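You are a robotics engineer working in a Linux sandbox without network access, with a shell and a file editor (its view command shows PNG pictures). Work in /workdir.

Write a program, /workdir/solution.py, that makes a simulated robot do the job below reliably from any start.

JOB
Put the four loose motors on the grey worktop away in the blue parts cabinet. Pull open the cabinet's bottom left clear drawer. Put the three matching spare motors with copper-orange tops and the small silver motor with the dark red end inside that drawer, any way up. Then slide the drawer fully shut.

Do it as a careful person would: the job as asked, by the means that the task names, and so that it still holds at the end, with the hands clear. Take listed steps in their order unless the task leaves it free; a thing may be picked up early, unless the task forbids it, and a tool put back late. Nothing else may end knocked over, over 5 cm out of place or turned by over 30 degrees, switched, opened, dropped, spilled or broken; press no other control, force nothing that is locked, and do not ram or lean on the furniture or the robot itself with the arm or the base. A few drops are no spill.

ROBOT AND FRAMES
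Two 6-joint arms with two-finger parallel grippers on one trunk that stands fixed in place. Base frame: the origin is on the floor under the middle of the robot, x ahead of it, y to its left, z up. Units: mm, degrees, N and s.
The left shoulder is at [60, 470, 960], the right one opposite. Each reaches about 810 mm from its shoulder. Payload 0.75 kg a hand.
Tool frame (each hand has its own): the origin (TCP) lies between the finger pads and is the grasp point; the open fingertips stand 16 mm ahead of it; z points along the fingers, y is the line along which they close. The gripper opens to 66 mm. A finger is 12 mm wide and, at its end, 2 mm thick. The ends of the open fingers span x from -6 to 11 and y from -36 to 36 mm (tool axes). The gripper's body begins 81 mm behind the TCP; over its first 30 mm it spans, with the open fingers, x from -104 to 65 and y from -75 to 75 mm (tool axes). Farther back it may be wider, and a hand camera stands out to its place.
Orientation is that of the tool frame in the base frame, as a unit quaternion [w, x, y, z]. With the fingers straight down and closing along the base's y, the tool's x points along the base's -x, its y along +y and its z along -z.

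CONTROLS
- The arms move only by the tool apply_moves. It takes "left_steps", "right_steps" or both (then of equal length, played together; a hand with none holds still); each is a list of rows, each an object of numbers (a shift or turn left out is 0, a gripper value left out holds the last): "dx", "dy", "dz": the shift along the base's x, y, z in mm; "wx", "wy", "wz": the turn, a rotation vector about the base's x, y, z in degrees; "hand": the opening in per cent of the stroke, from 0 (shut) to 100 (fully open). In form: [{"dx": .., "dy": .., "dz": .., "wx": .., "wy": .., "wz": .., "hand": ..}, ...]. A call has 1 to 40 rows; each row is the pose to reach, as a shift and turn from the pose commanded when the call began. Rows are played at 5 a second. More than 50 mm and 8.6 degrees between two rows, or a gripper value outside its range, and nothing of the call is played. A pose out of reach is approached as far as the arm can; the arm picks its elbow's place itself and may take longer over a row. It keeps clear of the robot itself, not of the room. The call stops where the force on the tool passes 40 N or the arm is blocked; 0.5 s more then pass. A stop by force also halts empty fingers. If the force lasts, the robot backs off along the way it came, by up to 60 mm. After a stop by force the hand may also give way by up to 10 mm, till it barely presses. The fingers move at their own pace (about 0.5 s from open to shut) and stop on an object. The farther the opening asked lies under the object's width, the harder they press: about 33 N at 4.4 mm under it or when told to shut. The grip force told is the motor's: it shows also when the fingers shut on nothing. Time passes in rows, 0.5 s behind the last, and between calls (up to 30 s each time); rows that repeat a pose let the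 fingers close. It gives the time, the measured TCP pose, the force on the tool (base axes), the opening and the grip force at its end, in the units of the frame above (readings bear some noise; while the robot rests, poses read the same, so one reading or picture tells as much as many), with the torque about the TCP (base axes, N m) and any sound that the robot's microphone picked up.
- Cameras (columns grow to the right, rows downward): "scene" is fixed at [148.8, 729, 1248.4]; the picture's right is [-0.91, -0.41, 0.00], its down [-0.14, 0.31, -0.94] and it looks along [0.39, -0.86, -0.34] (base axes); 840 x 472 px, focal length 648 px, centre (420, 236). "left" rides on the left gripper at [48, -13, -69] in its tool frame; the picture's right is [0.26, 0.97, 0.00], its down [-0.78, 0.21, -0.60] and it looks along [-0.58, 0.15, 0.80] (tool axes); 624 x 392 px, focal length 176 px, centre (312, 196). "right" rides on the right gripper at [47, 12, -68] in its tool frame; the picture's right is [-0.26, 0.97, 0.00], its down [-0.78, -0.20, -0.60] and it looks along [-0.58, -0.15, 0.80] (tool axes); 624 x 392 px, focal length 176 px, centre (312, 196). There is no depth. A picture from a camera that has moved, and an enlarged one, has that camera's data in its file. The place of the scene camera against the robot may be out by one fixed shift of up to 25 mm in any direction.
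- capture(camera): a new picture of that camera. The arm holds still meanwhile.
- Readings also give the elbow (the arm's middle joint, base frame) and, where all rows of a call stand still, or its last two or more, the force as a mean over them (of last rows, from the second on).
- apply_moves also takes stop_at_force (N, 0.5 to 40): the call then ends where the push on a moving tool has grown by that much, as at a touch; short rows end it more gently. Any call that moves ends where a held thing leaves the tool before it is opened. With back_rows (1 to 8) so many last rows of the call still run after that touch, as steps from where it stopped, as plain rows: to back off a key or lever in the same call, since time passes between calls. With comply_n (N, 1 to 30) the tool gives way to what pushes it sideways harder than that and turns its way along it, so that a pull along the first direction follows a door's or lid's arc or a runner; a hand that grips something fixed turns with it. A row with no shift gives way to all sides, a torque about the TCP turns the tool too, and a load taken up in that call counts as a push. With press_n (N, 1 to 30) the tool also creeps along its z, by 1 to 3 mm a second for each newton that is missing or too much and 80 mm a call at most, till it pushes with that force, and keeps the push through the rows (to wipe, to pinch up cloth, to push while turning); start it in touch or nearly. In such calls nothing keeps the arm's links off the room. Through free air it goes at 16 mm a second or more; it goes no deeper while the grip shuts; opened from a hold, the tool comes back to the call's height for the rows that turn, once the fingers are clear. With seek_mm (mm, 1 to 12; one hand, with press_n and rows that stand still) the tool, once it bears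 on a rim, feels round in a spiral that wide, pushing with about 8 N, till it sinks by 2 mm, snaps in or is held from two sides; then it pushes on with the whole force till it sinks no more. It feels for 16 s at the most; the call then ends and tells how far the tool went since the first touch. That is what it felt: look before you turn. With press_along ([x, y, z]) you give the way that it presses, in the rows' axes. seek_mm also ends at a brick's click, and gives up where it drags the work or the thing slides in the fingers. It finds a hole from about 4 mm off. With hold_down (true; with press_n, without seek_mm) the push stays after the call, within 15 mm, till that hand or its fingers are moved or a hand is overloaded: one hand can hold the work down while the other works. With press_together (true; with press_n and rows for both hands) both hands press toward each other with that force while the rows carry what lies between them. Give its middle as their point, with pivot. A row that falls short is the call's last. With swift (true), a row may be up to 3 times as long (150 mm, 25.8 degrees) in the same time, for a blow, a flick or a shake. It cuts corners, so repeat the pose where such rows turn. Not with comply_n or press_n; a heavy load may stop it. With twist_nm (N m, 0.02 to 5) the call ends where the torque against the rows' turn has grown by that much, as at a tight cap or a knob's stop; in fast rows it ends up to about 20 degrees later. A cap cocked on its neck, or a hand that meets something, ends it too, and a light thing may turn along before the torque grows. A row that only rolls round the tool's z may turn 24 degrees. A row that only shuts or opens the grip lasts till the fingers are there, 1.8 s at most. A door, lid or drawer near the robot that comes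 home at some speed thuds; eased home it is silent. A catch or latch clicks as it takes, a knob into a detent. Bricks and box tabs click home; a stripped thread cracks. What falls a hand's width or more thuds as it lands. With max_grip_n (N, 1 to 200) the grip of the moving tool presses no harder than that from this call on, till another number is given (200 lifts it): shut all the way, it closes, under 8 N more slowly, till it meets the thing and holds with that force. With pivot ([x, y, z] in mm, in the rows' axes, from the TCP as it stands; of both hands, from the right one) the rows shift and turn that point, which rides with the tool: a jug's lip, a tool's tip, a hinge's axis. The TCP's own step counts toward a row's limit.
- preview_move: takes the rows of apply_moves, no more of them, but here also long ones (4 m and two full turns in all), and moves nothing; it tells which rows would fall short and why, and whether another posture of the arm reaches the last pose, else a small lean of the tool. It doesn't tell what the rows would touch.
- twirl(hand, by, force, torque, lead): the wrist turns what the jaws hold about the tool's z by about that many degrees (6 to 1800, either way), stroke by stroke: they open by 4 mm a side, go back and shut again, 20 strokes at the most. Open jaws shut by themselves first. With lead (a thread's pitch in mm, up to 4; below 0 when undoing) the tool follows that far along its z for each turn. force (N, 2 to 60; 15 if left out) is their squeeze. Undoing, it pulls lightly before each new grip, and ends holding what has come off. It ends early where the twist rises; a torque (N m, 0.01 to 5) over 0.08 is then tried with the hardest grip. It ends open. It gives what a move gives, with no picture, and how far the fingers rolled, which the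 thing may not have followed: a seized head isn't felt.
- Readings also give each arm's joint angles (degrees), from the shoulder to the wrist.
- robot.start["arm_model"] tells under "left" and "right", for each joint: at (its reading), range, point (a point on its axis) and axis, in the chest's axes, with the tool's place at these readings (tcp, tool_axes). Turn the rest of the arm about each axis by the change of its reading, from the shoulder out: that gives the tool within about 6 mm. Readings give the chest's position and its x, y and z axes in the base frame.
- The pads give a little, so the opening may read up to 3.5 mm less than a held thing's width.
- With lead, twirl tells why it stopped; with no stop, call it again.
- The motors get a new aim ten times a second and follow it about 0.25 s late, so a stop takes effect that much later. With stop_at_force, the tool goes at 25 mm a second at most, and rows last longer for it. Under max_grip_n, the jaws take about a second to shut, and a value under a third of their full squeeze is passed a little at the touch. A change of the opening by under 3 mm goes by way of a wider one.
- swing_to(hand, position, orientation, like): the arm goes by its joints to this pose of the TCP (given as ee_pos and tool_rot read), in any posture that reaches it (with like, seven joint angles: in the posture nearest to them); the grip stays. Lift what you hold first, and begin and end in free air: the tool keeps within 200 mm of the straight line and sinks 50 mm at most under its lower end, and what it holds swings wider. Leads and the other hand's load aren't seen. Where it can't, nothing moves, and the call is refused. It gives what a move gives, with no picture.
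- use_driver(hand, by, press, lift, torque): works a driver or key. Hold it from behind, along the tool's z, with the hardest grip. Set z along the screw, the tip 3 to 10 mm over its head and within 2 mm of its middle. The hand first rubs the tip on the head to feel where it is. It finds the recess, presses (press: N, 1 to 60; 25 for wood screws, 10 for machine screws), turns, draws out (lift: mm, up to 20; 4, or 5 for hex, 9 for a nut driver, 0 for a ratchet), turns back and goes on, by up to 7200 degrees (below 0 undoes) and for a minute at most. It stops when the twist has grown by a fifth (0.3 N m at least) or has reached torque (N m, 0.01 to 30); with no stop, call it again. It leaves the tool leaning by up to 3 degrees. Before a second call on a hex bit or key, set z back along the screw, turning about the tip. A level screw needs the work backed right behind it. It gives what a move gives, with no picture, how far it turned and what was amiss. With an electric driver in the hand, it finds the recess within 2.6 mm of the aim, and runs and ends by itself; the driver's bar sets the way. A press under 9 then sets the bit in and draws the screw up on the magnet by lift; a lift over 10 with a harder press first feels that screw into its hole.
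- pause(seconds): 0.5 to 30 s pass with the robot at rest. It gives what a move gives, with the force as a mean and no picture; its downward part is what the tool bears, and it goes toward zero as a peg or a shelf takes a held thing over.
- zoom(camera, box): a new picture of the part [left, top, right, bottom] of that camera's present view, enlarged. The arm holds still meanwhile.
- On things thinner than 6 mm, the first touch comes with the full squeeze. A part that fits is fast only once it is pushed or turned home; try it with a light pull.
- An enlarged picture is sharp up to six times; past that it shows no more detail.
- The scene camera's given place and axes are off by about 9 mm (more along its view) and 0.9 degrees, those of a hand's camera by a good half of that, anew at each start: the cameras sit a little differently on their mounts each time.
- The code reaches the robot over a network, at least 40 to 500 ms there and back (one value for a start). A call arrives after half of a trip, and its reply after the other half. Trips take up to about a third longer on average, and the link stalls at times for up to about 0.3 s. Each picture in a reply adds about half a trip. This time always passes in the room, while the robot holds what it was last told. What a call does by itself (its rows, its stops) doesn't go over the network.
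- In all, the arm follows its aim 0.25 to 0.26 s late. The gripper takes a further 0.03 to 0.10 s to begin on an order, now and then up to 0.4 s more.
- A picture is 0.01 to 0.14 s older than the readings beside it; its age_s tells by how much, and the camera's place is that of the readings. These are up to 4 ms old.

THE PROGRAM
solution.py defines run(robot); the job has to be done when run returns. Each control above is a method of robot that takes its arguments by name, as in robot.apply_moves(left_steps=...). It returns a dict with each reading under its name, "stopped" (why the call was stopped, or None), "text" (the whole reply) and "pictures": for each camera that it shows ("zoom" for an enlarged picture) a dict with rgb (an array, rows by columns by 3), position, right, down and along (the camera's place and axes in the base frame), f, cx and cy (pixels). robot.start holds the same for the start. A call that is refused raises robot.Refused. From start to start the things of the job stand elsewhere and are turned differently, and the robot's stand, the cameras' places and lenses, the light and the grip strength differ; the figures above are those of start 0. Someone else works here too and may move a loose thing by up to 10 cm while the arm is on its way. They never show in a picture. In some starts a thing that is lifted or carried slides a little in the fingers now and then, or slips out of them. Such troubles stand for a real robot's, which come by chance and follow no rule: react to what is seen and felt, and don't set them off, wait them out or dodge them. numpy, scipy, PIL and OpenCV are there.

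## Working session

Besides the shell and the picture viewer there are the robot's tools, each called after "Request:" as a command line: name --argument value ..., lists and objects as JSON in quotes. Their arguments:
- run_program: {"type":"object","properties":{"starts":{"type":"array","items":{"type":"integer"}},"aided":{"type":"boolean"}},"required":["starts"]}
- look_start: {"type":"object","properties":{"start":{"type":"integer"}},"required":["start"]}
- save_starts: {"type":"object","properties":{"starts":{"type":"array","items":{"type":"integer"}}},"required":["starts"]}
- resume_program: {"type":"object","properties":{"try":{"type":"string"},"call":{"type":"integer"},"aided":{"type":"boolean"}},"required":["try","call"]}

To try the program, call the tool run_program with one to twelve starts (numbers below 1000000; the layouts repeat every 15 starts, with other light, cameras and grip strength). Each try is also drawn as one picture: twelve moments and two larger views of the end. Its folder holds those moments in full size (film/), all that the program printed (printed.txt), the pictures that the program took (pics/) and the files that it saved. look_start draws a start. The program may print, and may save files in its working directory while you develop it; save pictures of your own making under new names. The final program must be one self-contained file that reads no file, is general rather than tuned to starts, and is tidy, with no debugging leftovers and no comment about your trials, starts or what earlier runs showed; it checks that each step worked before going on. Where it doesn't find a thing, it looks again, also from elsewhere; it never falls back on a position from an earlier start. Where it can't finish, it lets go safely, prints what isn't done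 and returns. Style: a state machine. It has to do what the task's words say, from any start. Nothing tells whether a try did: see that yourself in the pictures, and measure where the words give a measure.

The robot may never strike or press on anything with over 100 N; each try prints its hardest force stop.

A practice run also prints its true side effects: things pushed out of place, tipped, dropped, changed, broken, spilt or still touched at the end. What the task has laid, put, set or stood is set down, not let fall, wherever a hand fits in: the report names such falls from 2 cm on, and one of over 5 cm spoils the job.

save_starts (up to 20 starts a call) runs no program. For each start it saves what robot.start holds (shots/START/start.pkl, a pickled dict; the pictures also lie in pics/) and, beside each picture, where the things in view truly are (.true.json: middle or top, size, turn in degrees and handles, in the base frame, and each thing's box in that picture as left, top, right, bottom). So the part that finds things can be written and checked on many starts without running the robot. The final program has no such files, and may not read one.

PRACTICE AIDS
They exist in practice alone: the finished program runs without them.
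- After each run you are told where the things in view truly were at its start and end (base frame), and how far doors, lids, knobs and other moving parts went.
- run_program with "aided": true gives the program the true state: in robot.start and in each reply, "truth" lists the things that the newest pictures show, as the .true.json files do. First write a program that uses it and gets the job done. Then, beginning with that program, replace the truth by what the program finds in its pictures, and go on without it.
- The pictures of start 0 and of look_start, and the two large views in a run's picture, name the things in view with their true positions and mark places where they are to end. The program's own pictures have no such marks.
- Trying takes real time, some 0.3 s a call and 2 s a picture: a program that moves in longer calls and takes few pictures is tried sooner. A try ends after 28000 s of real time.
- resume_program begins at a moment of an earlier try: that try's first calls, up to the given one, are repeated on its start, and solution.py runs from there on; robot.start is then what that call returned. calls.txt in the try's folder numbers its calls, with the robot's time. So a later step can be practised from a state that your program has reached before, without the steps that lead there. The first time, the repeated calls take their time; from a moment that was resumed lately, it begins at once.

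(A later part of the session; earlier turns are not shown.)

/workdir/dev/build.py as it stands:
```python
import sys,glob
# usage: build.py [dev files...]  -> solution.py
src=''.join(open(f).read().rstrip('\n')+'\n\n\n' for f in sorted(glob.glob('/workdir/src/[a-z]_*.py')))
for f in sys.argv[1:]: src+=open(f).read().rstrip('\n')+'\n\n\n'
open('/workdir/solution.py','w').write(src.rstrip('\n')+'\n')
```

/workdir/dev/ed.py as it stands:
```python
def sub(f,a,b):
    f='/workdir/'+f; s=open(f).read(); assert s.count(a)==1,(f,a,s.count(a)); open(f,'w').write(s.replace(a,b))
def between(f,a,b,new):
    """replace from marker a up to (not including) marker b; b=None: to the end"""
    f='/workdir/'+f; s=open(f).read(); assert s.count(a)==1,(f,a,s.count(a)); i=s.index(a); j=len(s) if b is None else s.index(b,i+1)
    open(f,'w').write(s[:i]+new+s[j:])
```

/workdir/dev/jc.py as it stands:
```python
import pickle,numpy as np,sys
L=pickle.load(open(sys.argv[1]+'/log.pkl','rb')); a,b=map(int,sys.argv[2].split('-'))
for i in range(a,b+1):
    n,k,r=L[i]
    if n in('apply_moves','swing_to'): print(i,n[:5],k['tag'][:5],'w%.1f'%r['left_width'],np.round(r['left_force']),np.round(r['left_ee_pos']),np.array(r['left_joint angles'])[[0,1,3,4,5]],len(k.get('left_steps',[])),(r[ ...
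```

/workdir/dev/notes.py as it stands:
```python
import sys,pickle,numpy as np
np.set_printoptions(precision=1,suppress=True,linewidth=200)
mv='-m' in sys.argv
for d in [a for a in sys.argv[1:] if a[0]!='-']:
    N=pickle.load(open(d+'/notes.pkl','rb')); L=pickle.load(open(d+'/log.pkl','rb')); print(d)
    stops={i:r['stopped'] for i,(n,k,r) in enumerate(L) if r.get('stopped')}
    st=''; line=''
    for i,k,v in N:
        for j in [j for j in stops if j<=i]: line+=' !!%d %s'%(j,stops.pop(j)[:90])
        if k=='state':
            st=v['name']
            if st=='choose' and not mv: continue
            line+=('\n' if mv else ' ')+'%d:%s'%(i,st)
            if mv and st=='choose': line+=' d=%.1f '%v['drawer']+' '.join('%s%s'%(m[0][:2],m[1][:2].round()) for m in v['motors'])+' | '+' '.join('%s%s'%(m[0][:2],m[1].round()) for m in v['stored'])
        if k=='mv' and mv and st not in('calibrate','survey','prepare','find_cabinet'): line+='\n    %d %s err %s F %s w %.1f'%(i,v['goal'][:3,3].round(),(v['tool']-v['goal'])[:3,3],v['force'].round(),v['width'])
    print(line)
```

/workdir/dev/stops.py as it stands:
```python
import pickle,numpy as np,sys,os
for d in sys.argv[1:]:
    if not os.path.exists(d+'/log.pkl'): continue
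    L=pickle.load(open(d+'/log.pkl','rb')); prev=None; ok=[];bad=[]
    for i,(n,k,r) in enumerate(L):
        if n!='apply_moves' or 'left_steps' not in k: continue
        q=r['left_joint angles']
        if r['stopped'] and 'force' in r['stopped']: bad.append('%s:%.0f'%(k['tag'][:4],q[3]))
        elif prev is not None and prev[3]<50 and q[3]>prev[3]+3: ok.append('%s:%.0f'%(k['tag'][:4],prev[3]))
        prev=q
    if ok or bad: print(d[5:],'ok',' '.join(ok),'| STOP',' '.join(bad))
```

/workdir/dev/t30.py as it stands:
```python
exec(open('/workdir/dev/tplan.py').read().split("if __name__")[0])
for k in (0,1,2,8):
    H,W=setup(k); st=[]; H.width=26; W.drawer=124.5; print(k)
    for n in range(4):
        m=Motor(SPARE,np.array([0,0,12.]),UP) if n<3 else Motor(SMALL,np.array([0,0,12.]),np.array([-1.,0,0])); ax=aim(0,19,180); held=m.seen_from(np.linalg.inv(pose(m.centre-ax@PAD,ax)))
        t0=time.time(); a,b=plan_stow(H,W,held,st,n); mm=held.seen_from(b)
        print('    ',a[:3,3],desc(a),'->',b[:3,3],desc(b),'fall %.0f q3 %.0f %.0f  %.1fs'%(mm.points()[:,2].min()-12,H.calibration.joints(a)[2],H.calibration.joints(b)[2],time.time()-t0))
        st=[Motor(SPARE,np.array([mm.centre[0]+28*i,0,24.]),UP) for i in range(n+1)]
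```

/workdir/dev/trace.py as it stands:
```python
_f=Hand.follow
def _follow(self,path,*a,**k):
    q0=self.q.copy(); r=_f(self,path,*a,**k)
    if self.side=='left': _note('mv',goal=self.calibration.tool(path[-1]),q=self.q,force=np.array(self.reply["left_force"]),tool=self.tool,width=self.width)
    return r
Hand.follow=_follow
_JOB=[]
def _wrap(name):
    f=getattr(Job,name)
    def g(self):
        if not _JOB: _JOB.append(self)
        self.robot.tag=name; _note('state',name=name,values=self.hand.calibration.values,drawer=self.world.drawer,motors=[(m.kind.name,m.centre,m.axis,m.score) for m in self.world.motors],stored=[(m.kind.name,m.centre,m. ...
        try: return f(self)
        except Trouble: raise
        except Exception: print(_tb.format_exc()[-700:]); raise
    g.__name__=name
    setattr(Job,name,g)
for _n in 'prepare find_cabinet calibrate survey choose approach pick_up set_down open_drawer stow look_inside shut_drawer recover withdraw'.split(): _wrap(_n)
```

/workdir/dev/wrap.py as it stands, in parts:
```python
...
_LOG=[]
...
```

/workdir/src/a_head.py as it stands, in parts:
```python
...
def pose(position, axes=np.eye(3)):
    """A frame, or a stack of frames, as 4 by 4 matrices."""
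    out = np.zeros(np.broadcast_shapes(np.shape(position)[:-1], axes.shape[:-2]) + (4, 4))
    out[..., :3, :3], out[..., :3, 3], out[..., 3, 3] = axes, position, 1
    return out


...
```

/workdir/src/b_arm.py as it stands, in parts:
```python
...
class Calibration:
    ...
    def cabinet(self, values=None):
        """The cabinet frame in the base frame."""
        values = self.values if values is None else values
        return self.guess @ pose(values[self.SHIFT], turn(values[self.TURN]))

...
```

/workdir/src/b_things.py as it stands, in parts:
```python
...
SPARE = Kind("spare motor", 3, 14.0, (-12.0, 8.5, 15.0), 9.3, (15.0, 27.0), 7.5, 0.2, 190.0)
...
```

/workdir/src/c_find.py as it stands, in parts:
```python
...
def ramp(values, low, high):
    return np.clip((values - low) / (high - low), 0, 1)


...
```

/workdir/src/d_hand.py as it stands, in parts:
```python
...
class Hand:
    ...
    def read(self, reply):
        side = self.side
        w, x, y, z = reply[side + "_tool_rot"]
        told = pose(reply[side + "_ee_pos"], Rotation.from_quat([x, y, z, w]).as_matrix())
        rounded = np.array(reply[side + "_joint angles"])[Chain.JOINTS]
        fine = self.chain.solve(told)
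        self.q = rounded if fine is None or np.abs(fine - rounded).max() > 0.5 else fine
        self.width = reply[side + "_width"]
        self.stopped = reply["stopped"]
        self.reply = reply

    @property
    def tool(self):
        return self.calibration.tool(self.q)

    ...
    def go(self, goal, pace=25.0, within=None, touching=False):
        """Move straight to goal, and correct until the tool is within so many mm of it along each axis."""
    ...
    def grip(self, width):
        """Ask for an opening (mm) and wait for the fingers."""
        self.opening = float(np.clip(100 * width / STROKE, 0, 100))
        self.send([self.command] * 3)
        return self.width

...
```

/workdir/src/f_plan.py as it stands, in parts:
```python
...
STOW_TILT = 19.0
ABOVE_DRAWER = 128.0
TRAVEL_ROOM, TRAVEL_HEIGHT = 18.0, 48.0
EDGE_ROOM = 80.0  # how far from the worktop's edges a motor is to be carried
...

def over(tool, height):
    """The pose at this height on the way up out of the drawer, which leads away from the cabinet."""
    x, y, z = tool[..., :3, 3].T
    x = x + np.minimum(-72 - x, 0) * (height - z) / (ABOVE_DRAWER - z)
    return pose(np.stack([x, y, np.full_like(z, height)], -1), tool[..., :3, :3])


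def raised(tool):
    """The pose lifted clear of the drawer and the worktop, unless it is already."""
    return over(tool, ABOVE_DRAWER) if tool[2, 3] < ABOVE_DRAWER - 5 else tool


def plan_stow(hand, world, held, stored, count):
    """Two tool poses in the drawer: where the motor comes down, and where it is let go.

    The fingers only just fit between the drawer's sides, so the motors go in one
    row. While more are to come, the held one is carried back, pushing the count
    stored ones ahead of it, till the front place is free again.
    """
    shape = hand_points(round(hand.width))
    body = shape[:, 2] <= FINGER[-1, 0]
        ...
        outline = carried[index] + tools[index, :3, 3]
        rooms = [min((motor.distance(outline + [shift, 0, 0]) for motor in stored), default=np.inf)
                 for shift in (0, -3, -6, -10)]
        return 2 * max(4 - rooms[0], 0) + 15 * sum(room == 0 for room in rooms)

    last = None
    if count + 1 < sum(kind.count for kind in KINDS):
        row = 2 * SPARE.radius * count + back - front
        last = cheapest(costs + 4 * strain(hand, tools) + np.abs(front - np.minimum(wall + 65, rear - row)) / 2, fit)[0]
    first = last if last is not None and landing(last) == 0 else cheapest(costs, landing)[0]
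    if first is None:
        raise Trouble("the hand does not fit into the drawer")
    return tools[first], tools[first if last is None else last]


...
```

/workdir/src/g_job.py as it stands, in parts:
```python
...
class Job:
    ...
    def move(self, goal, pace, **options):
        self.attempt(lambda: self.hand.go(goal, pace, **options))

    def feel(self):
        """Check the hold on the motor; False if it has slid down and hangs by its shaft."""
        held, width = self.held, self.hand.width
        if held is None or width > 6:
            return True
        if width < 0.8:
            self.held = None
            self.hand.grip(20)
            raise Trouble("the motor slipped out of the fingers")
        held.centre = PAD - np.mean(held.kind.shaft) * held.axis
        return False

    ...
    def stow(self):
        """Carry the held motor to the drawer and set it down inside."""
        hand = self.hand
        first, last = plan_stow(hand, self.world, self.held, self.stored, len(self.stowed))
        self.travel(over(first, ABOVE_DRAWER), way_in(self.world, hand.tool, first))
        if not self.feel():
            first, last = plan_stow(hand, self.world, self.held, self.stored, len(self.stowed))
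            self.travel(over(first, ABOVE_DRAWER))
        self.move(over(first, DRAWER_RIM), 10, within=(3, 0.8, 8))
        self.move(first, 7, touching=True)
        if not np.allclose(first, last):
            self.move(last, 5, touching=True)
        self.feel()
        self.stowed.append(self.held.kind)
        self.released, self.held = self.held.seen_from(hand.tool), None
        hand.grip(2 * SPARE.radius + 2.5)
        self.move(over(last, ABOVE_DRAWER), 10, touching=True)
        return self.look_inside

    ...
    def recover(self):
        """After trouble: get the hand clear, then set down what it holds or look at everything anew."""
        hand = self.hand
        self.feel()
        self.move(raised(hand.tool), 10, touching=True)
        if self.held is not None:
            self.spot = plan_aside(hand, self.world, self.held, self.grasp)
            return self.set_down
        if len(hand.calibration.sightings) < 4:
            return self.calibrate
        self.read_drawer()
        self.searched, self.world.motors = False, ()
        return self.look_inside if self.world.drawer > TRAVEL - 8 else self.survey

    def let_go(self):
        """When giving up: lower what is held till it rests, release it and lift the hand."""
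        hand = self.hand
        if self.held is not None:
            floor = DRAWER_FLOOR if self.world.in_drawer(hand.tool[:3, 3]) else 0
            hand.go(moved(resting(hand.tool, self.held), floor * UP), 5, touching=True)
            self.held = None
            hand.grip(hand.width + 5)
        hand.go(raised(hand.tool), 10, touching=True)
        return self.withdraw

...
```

```bash
cd /workdir; sed -i 's/cheapest(costs + 4 \* strain(hand, tools) + np.abs(/cheapest(costs + strain(hand, tools) + np.abs(/' src/f_plan.py; python3 dev/t30.py | sed -n 6,15p; grep -n "\.reply" dev/*.py | head -3
```

```text
1
     [-48.   -0.   46.4] h0 t28 f1 -> [-48.   -0.   46.4] h0 t28 f1 fall 12 q3 43 43  0.1s
     [-76.   -0.   45.3] h0 t19 f1 -> [-48.   -0.   46.4] h0 t28 f1 fall 12 q3 42 43  1.6s
     [-76.   -0.   45.3] h0 t19 f1 -> [-54.   -0.   46.4] h0 t28 f1 fall 12 q3 42 46  1.6s
     [-58.   -0.   67.1] h0 t34 f1 -> [-58.   -0.   67.1] h0 t34 f1 fall 33 q3 56 56  2.1s
2
     [-48.   -0.   43.1] h0 t25 f1 -> [-48.   -0.   43.1] h0 t25 f1 fall 9 q3 45 45  0.1s
     [-78.   -0.   43.3] h-0 t16 f1 -> [-48.   -0.   43.1] h0 t25 f1 fall 9 q3 45 45  0.9s
     [-78.   -0.   43.3] h-0 t16 f1 -> [-52.   -0.   43.1] h0 t25 f1 fall 9 q3 45 47  1.5s
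     [-78.   -0.   52.2] h-0 t16 f1 -> [-78.   -0.   52.2] h-0 t16 f1 fall 18 q3 44 44  2.1s
dev/p4.py:46:        L.grip(56); L.grip(56); print(z,'width',L.width,'y %.1f -> %.1f'%(y,L.tool[1,3]),L.tool[:3,3],L.force,L.stopped,L.reply['left_grip_force'])
dev/trace.py:4:    if self.side=='left': _note('mv',goal=self.calibration.tool(path[-1]),q=self.q,force=np.array(self.reply["left_force"]),tool=self.tool,width=self.width)
```

```bash
cd /workdir; python3 - <<'EOF'
import sys; sys.path.insert(0,'dev')
from ed import *
sub('src/d_hand.py','''        self.reply = reply
''','')
sub('dev/trace.py','np.array(self.reply["left_force"])','np.array(_LOG[-1][2].get("left_force",[0,0,0]))')
EOF
python3 dev/build.py dev/trace.py dev/wrap.py; python3 dev/t28.py
```

```text
(no output)
```

Request:
run_program --starts '[33,34,35,36,37,46,61]'

```text
start 33: the program ran to its end; ended at 304 s after 190 calls; force stops 0; side effects: none; picture: runs/016_start33/film.png
truly, at the start (base frame, mm): bottom left parts cabinet drawer middle [715.0, 206.0, 820.0], slid to 0.0 (shut 0.0, open 125.0); spare motor middle [374.0, 180.0, 799.0], turned -51.0 degrees; spare motor middle [412.0, 19.0, 799.0], turned -128.0 degrees; spare motor middle [497.0, 141.0, 799.0], turned 9.0 degrees; small brushed motor middle [464.0, 89.0, 792.0], turned -64.0 degrees; pen pot middle [420.0, -120.0, 829.0], turned -90.0 degrees; pencil middle [550.0, 34.0, 784.0], turned -78.0 degrees; kitchen scale tare button middle [268.0, 414.0, 769.0], slid to -0.0 (shut 0.0, open 2.0); top third parts cabinet drawer middle [715.0, 12.0, 1015.0], slid to 0.0 (shut 0.0, open 125.0); top right parts cabinet drawer middle [715.0, -85.0, 1015.0], slid to 0.0 (shut 0.0, open 125.0); top second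 parts cabinet drawer middle [715.0, 109.0, 1015.0], slid to 0.0 (shut 0.0, open 125.0); kitchen scale middle [350.0, 475.0, 759.0], turned -86.0 degrees; middle third parts cabinet drawer middle [715.0, 12.0, 917.0], slid to 0.0 (shut 0.0, open 125.0); top left parts cabinet drawer middle [715.0, 206.0, 1015.0], slid to 0.0 (shut 0.0, open 125.0); top drawer middle [511.0, 60.0, 668.0], slid to 0.0 (shut 0.0, open 365.0)
truly, at the end (base frame, mm): bottom left parts cabinet drawer middle [715.0, 206.0, 820.0], slid to -0.0 (shut 0.0, open 125.0); spare motor middle [716.0, 205.0, 812.0], turned -31.0 degrees; bottom left parts cabinet drawer inside top [717.0, 206.0, 792.0], turned -90.0 degrees; spare motor middle [771.0, 209.0, 812.0], turned -98.0 degrees; spare motor middle [744.0, 207.0, 812.0], turned -8.0 degrees; small brushed motor middle [674.0, 209.0, 803.0], turned -90.0 degrees; pencil middle [550.0, 34.0, 784.0], turned -78.0 degrees; top left parts cabinet drawer middle [715.0, 206.0, 1015.0], slid to 0.0 (shut 0.0, open 125.0); top second parts cabinet drawer middle [715.0, 109.0, 1015.0], slid to 0.0 (shut 0.0, open 125.0); middle left parts cabinet drawer middle [715.0, 206.0, 917.0], slid to 0.0 (shut 0.0, open 125.0); middle second parts cabinet drawer middle [715.0, 109.0, 917.0], slid to 0.0 (shut 0.0, open 125.0); pen pot middle [420.0, -120.0, 829.0], turned -90.0 degrees; top third parts cabinet drawer middle [715.0, 12.0, 1015.0], slid to 0.0 (shut 0.0, open 125.0); middle third parts cabinet drawer middle [715.0, 12.0, 917.0], slid to 0.0 (shut 0.0, open 125.0); small servo middle [697.0, 107.0, 806.0], turned -80.0 degrees; bottom second parts cabinet drawer middle [715.0, 109.0, 820.0], slid to 0.0 (shut 0.0, open 125.0)
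truly, parts that move: bottom left parts cabinet drawer slides from 0 (shut) to 125 (open) mm: 0 at the start, 0 to 124.8 on the way, -0 at the end; kitchen scale tare button slides from 0 (shut) to 2 (open) mm: -0 at the start, -0 to -0 on the way, -0 at the end; top third parts cabinet drawer slides from 0 (shut) to 125 (open) mm: 0 at the start, 0 to 0 on the way, 0 at the end; top right parts cabinet drawer slides from 0 (shut) to 125 (open) mm: 0 at the start, 0 to 0 on the way, 0 at the end; top second parts cabinet drawer slides from 0 (shut) to 125 (open) mm: 0 at the start, 0 to 0 on the way, 0 at the end; middle third parts cabinet drawer slides from 0 (shut) to 125 (open) mm: 0 at the start, 0 to 0 on the way, 0 at the end; top left parts cabinet drawer slides from 0 (shut) to 125 (open) mm: 0 at the start, 0 to 0 on the way, 0 at the end; top drawer slides from 0 (shut) to 365 (open) mm: 0 at the start, 0 to 0 on the way, 0 at the end
Done: four motors in the drawer, the drawer shut.

start 34: the program ran to its end; ended at 414 s after 219 calls; force stops 0; side effects: none; picture: runs/016_start34/film.png
truly, at the start (base frame, mm): bottom left parts cabinet drawer middle [715.0, 205.0, 820.0], slid to 0.0 (shut 0.0, open 125.0); spare motor middle [351.0, 267.0, 799.0], turned 20.0 degrees; spare motor middle [420.0, 30.0, 799.0], turned 137.0 degrees; spare motor middle [524.0, 220.0, 799.0], turned 120.0 degrees; small brushed motor middle [481.0, 129.0, 792.0], turned -19.0 degrees; pen pot middle [420.0, -120.0, 829.0], turned -90.0 degrees; kitchen scale tare button middle [268.0, 414.0, 769.0], slid to -0.0 (shut 0.0, open 2.0); kitchen scale middle [350.0, 475.0, 759.0], turned -86.0 degrees; pencil middle [550.0, 68.0, 784.0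], turned -78.0 degrees; steel parts dish middle [545.0, 500.0, 767.0], turned -90.0 degrees; top left parts cabinet drawer middle [715.0, 205.0, 1015.0], slid to 0.0 (shut 0.0, open 125.0); cell tester middle [400.0, 620.0, 765.0], turned -99.0 degrees; top third parts cabinet drawer middle [715.0, 11.0, 1015.0], slid to 0.0 (shut 0.0, open 125.0); top right parts cabinet drawer middle [715.0, -86.0, 1015.0], slid to 0.0 (shut 0.0, open 125.0); bench brush middle [250.0, 640.0, 764.0], turned -80.0 degrees; middle left parts cabinet drawer middle [715.0, 205.0, 917.0], slid to 0.0 (shut 0.0, open 125.0)
truly, at the end (base frame, mm): bottom left parts cabinet drawer middle [715.0, 205.0, 820.0], slid to -0.0 (shut 0.0, open 125.0); spare motor middle [717.0, 204.0, 812.0], turned 24.0 degrees; bottom left parts cabinet drawer inside top [717.0, 205.0, 792.0], turned -90.0 degrees; spare motor middle [771.0, 209.0, 812.0], turned 174.0 degrees; spare motor middle [744.0, 206.0, 812.0], turned 114.0 degrees; small brushed motor middle [675.0, 202.0, 803.0], turned -89.0 degrees; pencil middle [550.0, 68.0, 784.0], turned -78.0 degrees; top left parts cabinet drawer middle [715.0, 205.0, 1015.0], slid to 0.0 (shut 0.0, open 125.0); top second parts cabinet drawer middle [715.0, 108.0, 1015.0], slid to 0.0 (shut 0.0, open 125.0); middle left parts cabinet drawer middle [715.0, 205.0, 917.0], slid to 0.0 (shut 0.0, open 125.0); pen pot middle [420.0, -120.0, 829.0], turned -90.0 degrees; middle second parts cabinet drawer middle [715.0, 108.0, 917.0], slid to 0.0 (shut 0.0, open 125.0); top third parts cabinet drawer middle [715.0, 11.0, 1015.0], slid to 0.0 (shut 0.0, open 125.0); middle third parts cabinet drawer middle [715.0, 11.0, 917.0], slid to 0.0 (shut 0.0, open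 125.0); small servo middle [697.0, 106.0, 806.0], turned -80.0 degrees; bottom second parts cabinet drawer middle [715.0, 108.0, 820.0], slid to 0.0 (shut 0.0, open 125.0)
truly, parts that move: bottom left parts cabinet drawer slides from 0 (shut) to 125 (open) mm: 0 at the start, 0 to 124.8 on the way, -0 at the end; kitchen scale tare button slides from 0 (shut) to 2 (open) mm: -0 at the start, -0 to -0 on the way, -0 at the end; top left parts cabinet drawer slides from 0 (shut) to 125 (open) mm: 0 at the start, 0 to 0 on the way, 0 at the end; top third parts cabinet drawer slides from 0 (shut) to 125 (open) mm: 0 at the start, 0 to 0 on the way, 0 at the end; top right parts cabinet drawer slides from 0 (shut) to 125 (open) mm: 0 at the start, 0 to 0 on the way, 0 at the end; middle left parts cabinet drawer slides from 0 (shut) to 125 (open) mm: 0 at the start, 0 to 0 on the way, 0 at the end; top second parts cabinet drawer slides from 0 (shut) to 125 (open) mm: 0 at the start, 0 to 0 on the way, 0 at the end; middle second parts cabinet drawer slides from 0 (shut) to 125 (open) mm: 0 at the start, 0 to 0 on the way, 0 at the end
Done: four motors in the drawer, the drawer shut.

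start 35: the program ran to its end; ended at 337 s after 201 calls; force stops 0; side effects: none; picture: runs/016_start35/film.png
truly, at the start (base frame, mm): bottom left parts cabinet drawer middle [715.0, 255.0, 820.0], slid to 0.0 (shut 0.0, open 125.0); spare motor middle [331.0, 204.0, 799.0], turned 2.0 degrees; bottom left parts cabinet drawer inside top [717.0, 255.0, 792.0], turned -90.0 degrees; spare motor middle [459.0, 95.0, 799.0], turned -69.0 degrees; spare motor middle [488.0, 236.0, 799.0], turned 8.0 degrees; small brushed motor middle [490.0, 169.0, 792.0], turned 157.0 degrees; pen pot middle [420.0, -70.0, 829.0], turned -90.0 degrees; pencil middle [550.0, 164.0, 784.0], turned -78.0 degrees; top right parts cabinet drawer middle [715.0, -36.0, 1015.0], slid to 0.0 (shut 0.0, open 125.0); kitchen scale tare button middle [268.0, 464.0, 769.0], slid to -0.0 (shut 0.0, open 2.0); top third parts cabinet drawer middle [715.0, 61.0, 1015.0], slid to 0.0 (shut 0.0, open 125.0)
truly, at the end (base frame, mm): bottom left parts cabinet drawer middle [715.0, 255.0, 820.0], slid to -0.0 (shut 0.0, open 125.0); spare motor middle [716.0, 255.0, 812.0], turned 19.0 degrees; spare motor middle [770.0, 257.0, 812.0], turned -39.0 degrees; spare motor middle [743.0, 254.0, 812.0], turned -9.0 degrees; small brushed motor middle [676.0, 257.0, 803.0], turned 90.0 degrees; pencil middle [550.0, 164.0, 784.0], turned -78.0 degrees; top left parts cabinet drawer middle [715.0, 255.0, 1015.0], slid to 0.0 (shut 0.0, open 125.0); top second parts cabinet drawer middle [715.0, 158.0, 1015.0], slid to 0.0 (shut 0.0, open 125.0); middle left parts cabinet drawer middle [715.0, 255.0, 917.0], slid to 0.0 (shut 0.0, open 125.0); middle second parts cabinet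 drawer middle [715.0, 158.0, 917.0], slid to 0.0 (shut 0.0, open 125.0); pen pot middle [420.0, -70.0, 829.0], turned -90.0 degrees; top third parts cabinet drawer middle [715.0, 61.0, 1015.0], slid to 0.0 (shut 0.0, open 125.0); middle third parts cabinet drawer middle [715.0, 61.0, 917.0], slid to 0.0 (shut 0.0, open 125.0); small servo middle [697.0, 156.0, 806.0], turned -80.0 degrees; bottom second parts cabinet drawer middle [715.0, 158.0, 820.0], slid to 0.0 (shut 0.0, open 125.0); top drawer middle [511.0, 110.0, 668.0], slid to 0.0 (shut 0.0, open 365.0)
truly, parts that move: bottom left parts cabinet drawer slides from 0 (shut) to 125 (open) mm: 0 at the start, 0 to 124.8 on the way, -0 at the end; top right parts cabinet drawer slides from 0 (shut) to 125 (open) mm: 0 at the start, 0 to 0 on the way, 0 at the end; kitchen scale tare button slides from 0 (shut) to 2 (open) mm: -0 at the start, -0 to -0 on the way, -0 at the end; top third parts cabinet drawer slides from 0 (shut) to 125 (open) mm: 0 at the start, 0 to 0 on the way, 0 at the end; top second parts cabinet drawer slides from 0 (shut) to 125 (open) mm: 0 at the start, 0 to 0 on the way, 0 at the end; top left parts cabinet drawer slides from 0 (shut) to 125 (open) mm: 0 at the start, 0 to 0 on the way, 0 at the end; middle second parts cabinet drawer slides from 0 (shut) to 125 (open) mm: 0 at the start, 0 to 0 on the way, 0 at the end; middle third parts cabinet drawer slides from 0 (shut) to 125 (open) mm: 0 at the start, 0 to 0 on the way, 0 at the end
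Done: four motors in the drawer, the drawer shut.

start 36: the program ran to its end; ended at 389 s after 246 calls; force stops 0; side effects: none; picture: runs/016_start36/film.png
truly, at the start (base frame, mm): bottom left parts cabinet drawer middle [715.0, 206.0, 820.0], slid to 0.0 (shut 0.0, open 125.0); spare motor middle [382.0, 250.0, 799.0], turned 33.0 degrees; spare motor middle [410.0, 71.0, 799.0], turned -103.0 degrees; spare motor middle [458.0, 118.0, 799.0], turned -87.0 degrees; small brushed motor middle [497.0, 55.0, 792.0], turned 78.0 degrees; pen pot middle [420.0, -120.0, 829.0], turned -90.0 degrees; pencil middle [550.0, 83.0, 784.0], turned -78.0 degrees; kitchen scale tare button middle [268.0, 414.0, 769.0], slid to -0.0 (shut 0.0, open 2.0); kitchen scale middle [350.0, 475.0, 759.0], turned -86.0 degrees; top left parts cabinet drawer middle [715.0, 206.0, 1015.0], slid to 0.0 (shut 0.0, open 125.0); top third parts cabinet drawer middle [715.0, 12.0, 1015.0], slid to 0.0 (shut 0.0, open 125.0); top right parts cabinet drawer middle [715.0, -85.0, 1015.0], slid to 0.0 (shut 0.0, open 125.0); top second parts cabinet drawer middle [715.0, 109.0, 1015.0], slid to 0.0 (shut 0.0, open 125.0); middle third parts cabinet drawer middle [715.0, 12.0, 917.0], slid to 0.0 (shut 0.0, open 125.0)
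truly, at the end (base frame, mm): bottom left parts cabinet drawer middle [715.0, 206.0, 820.0], slid to -0.0 (shut 0.0, open 125.0); spare motor middle [674.0, 206.0, 812.0], turned 41.0 degrees; spare motor middle [738.0, 204.0, 812.0], turned -25.0 degrees; spare motor middle [709.0, 206.0, 812.0], turned -69.0 degrees; small brushed motor middle [764.0, 198.0, 803.0], turned 79.0 degrees; pencil middle [550.0, 83.0, 784.0], turned -78.0 degrees; top left parts cabinet drawer middle [715.0, 206.0, 1015.0], slid to 0.0 (shut 0.0, open 125.0); top second parts cabinet drawer middle [715.0, 109.0, 1015.0], slid to 0.0 (shut 0.0, open 125.0); middle left parts cabinet drawer middle [715.0, 206.0, 917.0], slid to 0.0 (shut 0.0, open 125.0); middle second parts cabinet drawer middle [715.0, 109.0, 917.0], slid to 0.0 (shut 0.0, open 125.0); pen pot middle [420.0, -120.0, 829.0], turned -90.0 degrees; top third parts cabinet drawer middle [715.0, 12.0, 1015.0], slid to 0.0 (shut 0.0, open 125.0); kitchen scale tare button middle [268.0, 414.0, 769.0], slid to -0.0 (shut 0.0, open 2.0); middle third parts cabinet drawer middle [715.0, 12.0, 917.0], slid to 0.0 (shut 0.0, open 125.0); small servo middle [697.0, 107.0, 806.0], turned -80.0 degrees; bottom second parts cabinet drawer middle [715.0, 109.0, 820.0], slid to 0.0 (shut 0.0, open 125.0)
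truly, parts that move: bottom left parts cabinet drawer slides from 0 (shut) to 125 (open) mm: 0 at the start, 0 to 124.8 on the way, -0 at the end; kitchen scale tare button slides from 0 (shut) to 2 (open) mm: -0 at the start, -0 to -0 on the way, -0 at the end; top left parts cabinet drawer slides from 0 (shut) to 125 (open) mm: 0 at the start, 0 to 0 on the way, 0 at the end; top third parts cabinet drawer slides from 0 (shut) to 125 (open) mm: 0 at the start, 0 to 0 on the way, 0 at the end; top right parts cabinet drawer slides from 0 (shut) to 125 (open) mm: 0 at the start, 0 to 0 on the way, 0 at the end; top second parts cabinet drawer slides from 0 (shut) to 125 (open) mm: 0 at the start, 0 to 0 on the way, 0 at the end; middle third parts cabinet drawer slides from 0 (shut) to 125 (open) mm: 0 at the start, 0 to 0 on the way, 0 at the end; middle second parts cabinet drawer slides from 0 (shut) to 125 (open) mm: 0 at the start, 0 to 0 on the way, 0 at the end
Trouble in stow: the motor slipped out of the fingers
Done: four motors in the drawer, the drawer shut.

start 37: the program ran to its end; ended at 361 s after 191 calls; force stops 0; side effects: none; picture: runs/016_start37/film.png
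truly, at the start (base frame, mm): bottom left parts cabinet drawer middle [715.0, 206.0, 820.0], slid to 0.0 (shut 0.0, open 125.0); spare motor middle [353.0, 148.0, 799.0], turned 106.0 degrees; spare motor middle [367.0, -9.0, 799.0], turned -25.0 degrees; spare motor middle [444.0, 88.0, 799.0], turned -26.0 degrees; small brushed motor middle [461.0, 15.0, 792.0], turned -90.0 degrees; pen pot middle [420.0, -120.0, 829.0], turned -90.0 degrees; pencil middle [508.0, -10.0, 784.0], turned -78.0 degrees; kitchen scale tare button middle [268.0, 414.0, 769.0], slid to -0.0 (shut 0.0, open 2.0); top left parts cabinet drawer middle [715.0, 206.0, 1015.0], slid to 0.0 (shut 0.0, open 125.0); top second parts cabinet drawer middle [715.0, 109.0, 1015.0], slid to 0.0 (shut 0.0, open 125.0); middle left parts cabinet drawer middle [715.0, 206.0, 917.0], slid to 0.0 (shut 0.0, open 125.0); kitchen scale middle [350.0, 475.0, 759.0], turned -86.0 degrees; middle second parts cabinet drawer middle [715.0, 109.0, 917.0], slid to 0.0 (shut 0.0, open 125.0); top third parts cabinet drawer middle [715.0, 12.0, 1015.0], slid to 0.0 (shut 0.0, open 125.0); top right parts cabinet drawer middle [715.0, -85.0, 1015.0], slid to 0.0 (shut 0.0, open 125.0); middle third parts cabinet drawer middle [715.0, 12.0, 917.0], slid to 0.0 (shut 0.0, open 125.0)
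truly, at the end (base frame, mm): bottom left parts cabinet drawer middle [715.0, 206.0, 820.0], slid to -0.0 (shut 0.0, open 125.0); spare motor middle [716.0, 205.0, 812.0], turned 127.0 degrees; bottom left parts cabinet drawer inside top [717.0, 206.0, 792.0], turned -90.0 degrees; spare motor middle [743.0, 206.0, 812.0], turned 14.0 degrees; spare motor middle [770.0, 204.0, 812.0], turned -16.0 degrees; small brushed motor middle [674.0, 201.0, 803.0], turned -90.0 degrees; pencil middle [508.0, -10.0, 784.0], turned -78.0 degrees; top left parts cabinet drawer middle [715.0, 206.0, 1015.0], slid to 0.0 (shut 0.0, open 125.0); top second parts cabinet drawer middle [715.0, 109.0, 1015.0], slid to 0.0 (shut 0.0, open 125.0); middle left parts cabinet drawer middle [715.0, 206.0, 917.0], slid to 0.0 (shut 0.0, open 125.0); middle second parts cabinet drawer middle [715.0, 109.0, 917.0], slid to 0.0 (shut 0.0, open 125.0); pen pot middle [420.0, -120.0, 829.0], turned -90.0 degrees; top third parts cabinet drawer middle [715.0, 12.0, 1015.0], slid to 0.0 (shut 0.0, open 125.0); middle third parts cabinet drawer middle [715.0, 12.0, 917.0], slid to 0.0 (shut 0.0, open 125.0); small servo middle [697.0, 107.0, 806.0], turned -80.0 degrees; bottom second parts cabinet drawer middle [715.0, 109.0, 820.0], slid to 0.0 (shut 0.0, open 125.0)
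truly, parts that move: bottom left parts cabinet drawer slides from 0 (shut) to 125 (open) mm: 0 at the start, 0 to 124.8 on the way, -0 at the end; kitchen scale tare button slides from 0 (shut) to 2 (open) mm: -0 at the start, -0 to -0 on the way, -0 at the end; top left parts cabinet drawer slides from 0 (shut) to 125 (open) mm: 0 at the start, 0 to 0 on the way, 0 at the end; top second parts cabinet drawer slides from 0 (shut) to 125 (open) mm: 0 at the start, 0 to 0 on the way, 0 at the end; middle left parts cabinet drawer slides from 0 (shut) to 125 (open) mm: 0 at the start, 0 to 0 on the way, 0 at the end; middle second parts cabinet drawer slides from 0 (shut) to 125 (open) mm: 0 at the start, 0 to 0 on the way, 0 at the end; top third parts cabinet drawer slides from 0 (shut) to 125 (open) mm: 0 at the start, 0 to 0 on the way, 0 at the end; top right parts cabinet drawer slides from 0 (shut) to 125 (open) mm: 0 at the start, 0 to 0 on the way, 0 at the end
Done: four motors in the drawer, the drawer shut.

start 46: the program ran to its end; ended at 341 s after 205 calls; force stops 0; side effects: none; picture: runs/016_start46/film.png
truly, at the start (base frame, mm): bottom left parts cabinet drawer middle [765.0, 155.0, 820.0], slid to 0.0 (shut 0.0, open 125.0); spare motor middle [393.0, 158.0, 799.0], turned 116.0 degrees; spare motor middle [414.0, -3.0, 799.0], turned -68.0 degrees; spare motor middle [466.0, 24.0, 799.0], turned 107.0 degrees; small brushed motor middle [501.0, -35.0, 792.0], turned -90.0 degrees; pen pot middle [470.0, -170.0, 829.0], turned -90.0 degrees; kitchen scale tare button middle [318.0, 364.0, 769.0], slid to -0.0 (shut 0.0, open 2.0); pencil middle [548.0, -60.0, 784.0], turned -78.0 degrees; kitchen scale middle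 [400.0, 425.0, 759.0], turned -86.0 degrees
truly, at the end (base frame, mm): bottom left parts cabinet drawer middle [765.0, 155.0, 820.0], slid to -0.0 (shut 0.0, open 125.0); spare motor middle [796.0, 154.0, 812.0], turned 132.0 degrees; spare motor middle [769.0, 155.0, 812.0], turned -36.0 degrees; spare motor middle [823.0, 154.0, 812.0], turned 102.0 degrees; small brushed motor middle [716.0, 158.0, 806.0], turned -73.0 degrees; pencil middle [548.0, -60.0, 784.0], turned -78.0 degrees; top left parts cabinet drawer middle [765.0, 155.0, 1015.0], slid to 0.0 (shut 0.0, open 125.0); top second parts cabinet drawer middle [765.0, 58.0, 1015.0], slid to 0.0 (shut 0.0, open 125.0); middle left parts cabinet drawer middle [765.0, 155.0, 917.0], slid to 0.0 (shut 0.0, open 125.0); middle second parts cabinet drawer middle [765.0, 58.0, 917.0], slid to 0.0 (shut 0.0, open 125.0); pen pot middle [470.0, -170.0, 829.0], turned -90.0 degrees; top third parts cabinet drawer middle [765.0, -39.0, 1015.0], slid to 0.0 (shut 0.0, open 125.0); middle third parts cabinet drawer middle [765.0, -39.0, 917.0], slid to 0.0 (shut 0.0, open 125.0); small servo middle [747.0, 56.0, 806.0], turned -80.0 degrees; bottom second parts cabinet drawer middle [765.0, 58.0, 820.0], slid to 0.0 (shut 0.0, open 125.0); top drawer middle [561.0, 10.0, 668.0], slid to 0.0 (shut 0.0, open 365.0)
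truly, parts that move: bottom left parts cabinet drawer slides from 0 (shut) to 125 (open) mm: 0 at the start, 0 to 124.8 on the way, -0 at the end; kitchen scale tare button slides from 0 (shut) to 2 (open) mm: -0 at the start, -0 to -0 on the way, -0 at the end; top left parts cabinet drawer slides from 0 (shut) to 125 (open) mm: 0 at the start, 0 to 0 on the way, 0 at the end; top second parts cabinet drawer slides from 0 (shut) to 125 (open) mm: 0 at the start, 0 to 0 on the way, 0 at the end; middle left parts cabinet drawer slides from 0 (shut) to 125 (open) mm: 0 at the start, 0 to 0 on the way, 0 at the end; middle second parts cabinet drawer slides from 0 (shut) to 125 (open) mm: 0 at the start, 0 to 0 on the way, 0 at the end; top third parts cabinet drawer slides from 0 (shut) to 125 (open) mm: 0 at the start, 0 to 0 on the way, 0 at the end; middle third parts cabinet drawer slides from 0 (shut) to 125 (open) mm: 0 at the start, 0 to 0 on the way, 0 at the end
Done: four motors in the drawer, the drawer shut.

start 61: the program ran to its end; ended at 477 s after 259 calls; force stops 16, the hardest at 40 N; side effects: none; picture: runs/016_start61/film.png
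truly, at the start (base frame, mm): bottom left parts cabinet drawer middle [765.0, 155.0, 820.0], slid to 0.0 (shut 0.0, open 125.0); spare motor middle [393.0, 158.0, 799.0], turned 116.0 degrees; bottom left parts cabinet drawer inside top [767.0, 155.0, 792.0], turned -90.0 degrees; spare motor middle [414.0, -3.0, 799.0], turned -68.0 degrees; spare motor middle [466.0, 24.0, 799.0], turned 107.0 degrees; small brushed motor middle [501.0, -35.0, 792.0], turned -90.0 degrees; pen pot middle [470.0, -170.0, 829.0], turned -90.0 degrees; kitchen scale tare button middle [318.0, 364.0, 769.0], slid to -0.0 (shut 0.0, open 2.0); pencil middle [548.0, -60.0, 784.0], turned -78.0 degrees; kitchen scale middle [400.0, 425.0, 759.0], turned -86.0 degrees
truly, at the end (base frame, mm): bottom left parts cabinet drawer middle [765.0, 155.0, 820.0], slid to -0.0 (shut 0.0, open 125.0); spare motor middle [769.0, 155.0, 812.0], turned 127.0 degrees; bottom left parts cabinet drawer inside top [767.0, 155.0, 792.0], turned -90.0 degrees; spare motor middle [825.0, 153.0, 812.0], turned -46.0 degrees; spare motor middle [798.0, 154.0, 812.0], turned 102.0 degrees; small brushed motor middle [739.0, 153.0, 803.0], turned -92.0 degrees; pencil middle [548.0, -60.0, 784.0], turned -78.0 degrees; top left parts cabinet drawer middle [765.0, 155.0, 1015.0], slid to 0.0 (shut 0.0, open 125.0); top second parts cabinet drawer middle [765.0, 58.0, 1015.0], slid to 0.0 (shut 0.0, open 125.0); middle left parts cabinet drawer middle [765.0, 155.0, 917.0], slid to 0.0 (shut 0.0, open 125.0); middle second parts cabinet drawer middle [765.0, 58.0, 917.0], slid to 0.0 (shut 0.0, open 125.0); pen pot middle [470.0, -170.0, 829.0], turned -90.0 degrees; top third parts cabinet drawer middle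 [765.0, -39.0, 1015.0], slid to 0.0 (shut 0.0, open 125.0); middle third parts cabinet drawer middle [765.0, -39.0, 917.0], slid to 0.0 (shut 0.0, open 125.0); small servo middle [747.0, 56.0, 806.0], turned -80.0 degrees; bottom second parts cabinet drawer middle [765.0, 58.0, 820.0], slid to 0.0 (shut 0.0, open 125.0)
truly, parts that move: bottom left parts cabinet drawer slides from 0 (shut) to 125 (open) mm: 0 at the start, 0 to 124.8 on the way, -0 at the end; kitchen scale tare button slides from 0 (shut) to 2 (open) mm: -0 at the start, -0 to -0 on the way, -0 at the end; top left parts cabinet drawer slides from 0 (shut) to 125 (open) mm: 0 at the start, 0 to 0 on the way, 0 at the end; top second parts cabinet drawer slides from 0 (shut) to 125 (open) mm: 0 at the start, 0 to 0 on the way, 0 at the end; middle left parts cabinet drawer slides from 0 (shut) to 125 (open) mm: 0 at the start, 0 to 0 on the way, 0 at the end; middle second parts cabinet drawer slides from 0 (shut) to 125 (open) mm: 0 at the start, 0 to 0 on the way, 0 at the end; top third parts cabinet drawer slides from 0 (shut) to 125 (open) mm: 0 at the start, 0 to 0 on the way, 0 at the end; middle third parts cabinet drawer slides from 0 (shut) to 125 (open) mm: 0 at the start, 0 to 0 on the way, 0 at the end
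Trouble in stow: the hand was stopped
Done: four motors in the drawer, the drawer shut.
```

```bash
cd /workdir; python3 dev/stops.py runs/016_start61; python3 dev/jc.py runs/016_start61 60-258 | grep -B1 -A0 "in row" | grep -v swing | cut -c1-110 | head -40; python3 dev/slips.py runs/016*; python3 dev/notes.py runs/016_start36 | cut -c1-900
```

```text
016_start61 ok cali:32 open:48 stow:46 appr:45 appr:48 stow:35 stow:41 reco:44 surv:46 stow:34 stow:41 appr:45 stow:35 stow:41 look:34 surv:45 | STOP stow:48 stow:48 stow:49 stow:49 stow:50 stow:50 stow:50 stow:51 stow:51 stow:51 stow:52 stow:52 stow:52 stow:52 reco:51 stow:45
122 apply stow w29.3 [-8.  6.  4.] [639. 154. 822.] [ 32.7  57.5  46.5 -17.3  52.4] 3 
123 apply stow w29.4 [-26.  18.  -2.] [632. 154. 826.] [ 33.1  56.4  47.6 -17.3  53.7] 12 in row 5 
125 apply stow w29.4 [-26.  16.  -2.] [628. 155. 827.] [ 33.2  55.9  48.3 -17.2  54.2] 11 in row 3 
127 apply stow w29.6 [-25.  17.  -3.] [627. 155. 828.] [ 33.3  55.6  48.6 -17.1  54.2] 11 in row 3 
129 apply stow w29.6 [-23.  15.  -4.] [625. 155. 828.] [ 33.3  55.2  49.2 -17.1  54.2] 11 in row 3 
131 apply stow w29.6 [-8.  6. -2.] [625. 155. 829.] [ 33.4  55.1  49.5 -17.   54.1] 11 in row 3 
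133 apply stow w29.7 [-15.  10.  -4.] [624. 155. 829.] [ 33.4  54.9  49.6 -17.1  54.2] 11 in row 4 
135 apply stow w29.7 [-24.  17.  -3.] [623. 155. 830.] [ 33.5  54.5  50.4 -17.2  53.9] 11 in row 3 
137 apply stow w29.7 [-6.  4. -3.] [622. 155. 830.] [ 33.5  54.3  50.6 -17.2  54. ] 11 in row 4 
139 apply stow w29.7 [-9.  6. -3.] [620. 155. 831.] [ 33.6  54.   51.1 -17.2  54. ] 10 in row 4 
141 apply stow w29.7 [-5.  3. -1.] [619. 155. 832.] [ 33.6  53.8  51.3 -17.2  54. ] 10 in row 4 
143 apply stow w29.8 [-24.  15.  -3.] [617. 155. 832.] [ 33.7  53.4  51.8 -17.   54.2] 10 in row 4 
145 apply stow w29.8 [-6.  4. -2.] [615. 155. 832.] [ 33.8  53.3  51.8 -16.9  54.7] 10 in row 4 
147 apply stow w29.8 [ 3. -1. -1.] [615. 155. 833.] [ 33.8  53.1  52.1 -16.9  54.6] 10 in row 4 
149 apply stow w29.8 [ 4. -3. -1.] [615. 155. 833.] [ 33.8  53.1  52.2 -16.7  54.5] 10 in row 4 
151 apply recov w30.8 [12. -8.  5.] [614. 155. 839.] [ 33.7  53.   50.8 -15.9  56.4] 10 in row 5 
--
195 apply stow w29.1 [-8.  4.  4.] [634. 154. 826.] [ 32.5  57.8  44.5 -14.8  55.7] 3 
196 apply stow w29.6 [-8.  5. -0.] [628. 154. 828.] [ 32.8  57.1  44.9 -14.3  57.5] 12 in row 5 
016_start36 95 stow w 26.0->0.1 [-232. -129.   66.] -> [-168.   -3.  106.] dt 3.7 stopped in row 13 (l [('sp', array([-220.,  -37.,   12.]), 1)]
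runs/016_start36
 0:prepare 5:find_cabinet 9:calibrate 37:survey 50:open_drawer 66:approach 70:survey 83:approach 92:pick_up 94:stow !!95 stopped in row 13 (left hand): the held thing left the tool; the commanded pose is now the 97:recover 104:look_inside 108:survey 121:approach 130:pick_up 132:stow 137:look_inside 141:approach 151:pick_up 153:stow 159:look_inside 163:approach 172:pick_up 176:stow 182:look_inside 186:approach 195:pick_up 199:stow 205:look_inside 209:survey 222:shut_drawer 244:withdraw
```

```bash
cd /workdir; python3 - <<'EOF'
import sys; sys.path.insert(0,'dev')
from ed import *
between('src/f_plan.py','def over(tool, height):','def plan_stow','''def over(tool, height):
    """The pose at this height on the way out of the drawer, which goes straight up and then away from the cabinet."""
    x, y, z = tool[..., :3, 3].T
    x = x + np.minimum(-72 - x, 0) * ramp(height, np.maximum(z, FINGERS_FREE), ABOVE_DRAWER)
    return pose(np.stack([x, y, np.full_like(z, height)], -1), tool[..., :3, :3])


''')
sub('src/f_plan.py','ABOVE_DRAWER = 128.0\n','FINGERS_FREE, ABOVE_DRAWER = 58.0, 128.0  # the heights at which the fingers clear the drawer\'s sides, and its rim\n')
sub('src/g_job.py','''    def feel(self):''','''    def rise(self, tool):
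        """Lift the hand from this pose till it is clear of the drawer and the worktop."""
        for height in (FINGERS_FREE, ABOVE_DRAWER):
            if tool[2, 3] < height - 4:
                self.move(over(tool, height), 10, touching=True)

    def feel(self):''')
sub('src/g_job.py','''        hand.grip(2 * SPARE.radius + 2.5)
        self.move(over(last, ABOVE_DRAWER), 10, touching=True)
''','''        hand.grip(max(hand.width + 3.5, 2 * self.released.kind.radius + 1.7))
        self.rise(last)
''')
sub('src/g_job.py','''        self.move(raised(hand.tool), 10, touching=True)
''','''        self.rise(hand.tool)
''')
sub('src/g_job.py','''        hand.go(raised(hand.tool), 10, touching=True)
''','''        self.rise(hand.tool)
''')
EOF
grep -n raised src/*.py; python3 dev/t30.py;  python3 dev/build.py dev/trace.py dev/wrap.py
```

```text
src/f_plan.py:130:    """The tool's pose, raised or lowered till the held motor stands on the worktop."""
0
     [-48.   -0.   43.1] h0 t25 f1 -> [-48.   -0.   43.1] h0 t25 f1 fall 9 q3 72 72  0.1s
     [-80.   -0.   38.2] h-0 t13 f1 -> [-48.   -0.   43.1] h0 t25 f1 fall 9 q3 69 72  0.2s
     [-80.   -0.   38.2] h-0 t13 f1 -> [-54.   -0.   39.7] h0 t22 f1 fall 6 q3 69 71  0.2s
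     [-88.   -0.   40.9] h-0 t1 f1 -> [-88.   -0.   40.9] h-0 t1 f1 fall 3 q3 57 57  0.9s
1
     [-48.   -0.   46.4] h0 t28 f1 -> [-48.   -0.   46.4] h0 t28 f1 fall 12 q3 43 43  0.1s
     [-76.   -0.   45.3] h0 t19 f1 -> [-48.   -0.   46.4] h0 t28 f1 fall 12 q3 42 43  1.4s
     [-76.   -0.   45.3] h0 t19 f1 -> [-54.   -0.   46.4] h0 t28 f1 fall 12 q3 42 46  1.0s
     [-58.   -0.   67.2] h0 t37 f1 -> [-58.   -0.   67.2] h0 t37 f1 fall 33 q3 60 60  1.0s
2
     [-48.   -0.   43.1] h0 t25 f1 -> [-48.   -0.   43.1] h0 t25 f1 fall 9 q3 45 45  0.0s
     [-78.   -0.   43.3] h-0 t16 f1 -> [-48.   -0.   43.1] h0 t25 f1 fall 9 q3 45 45  0.5s
     [-78.   -0.   43.3] h-0 t16 f1 -> [-52.   -0.   43.1] h0 t25 f1 fall 9 q3 45 47  0.7s
     [-78.   -0.   52.2] h-0 t16 f1 -> [-78.   -0.   52.2] h-0 t16 f1 fall 18 q3 44 44  1.1s
8
     [-48.   -0.   43.1] h0 t25 f1 -> [-48.   -0.   43.1] h0 t25 f1 fall 9 q3 64 64  0.1s
     [-80.   -0.   38.2] h-0 t13 f1 -> [-48.   -0.   43.1] h0 t25 f1 fall 9 q3 60 64  0.1s
     [-80.   -0.   38.2] h-0 t13 f1 -> [-54.   -0.   39.7] h0 t22 f1 fall 6 q3 60 62  0.1s
     [-90.   -0.   55.9] h-0 t1 f1 -> [-90.   -0.   55.9] h-0 t1 f1 fall 18 q3 43 43  1.8s
```

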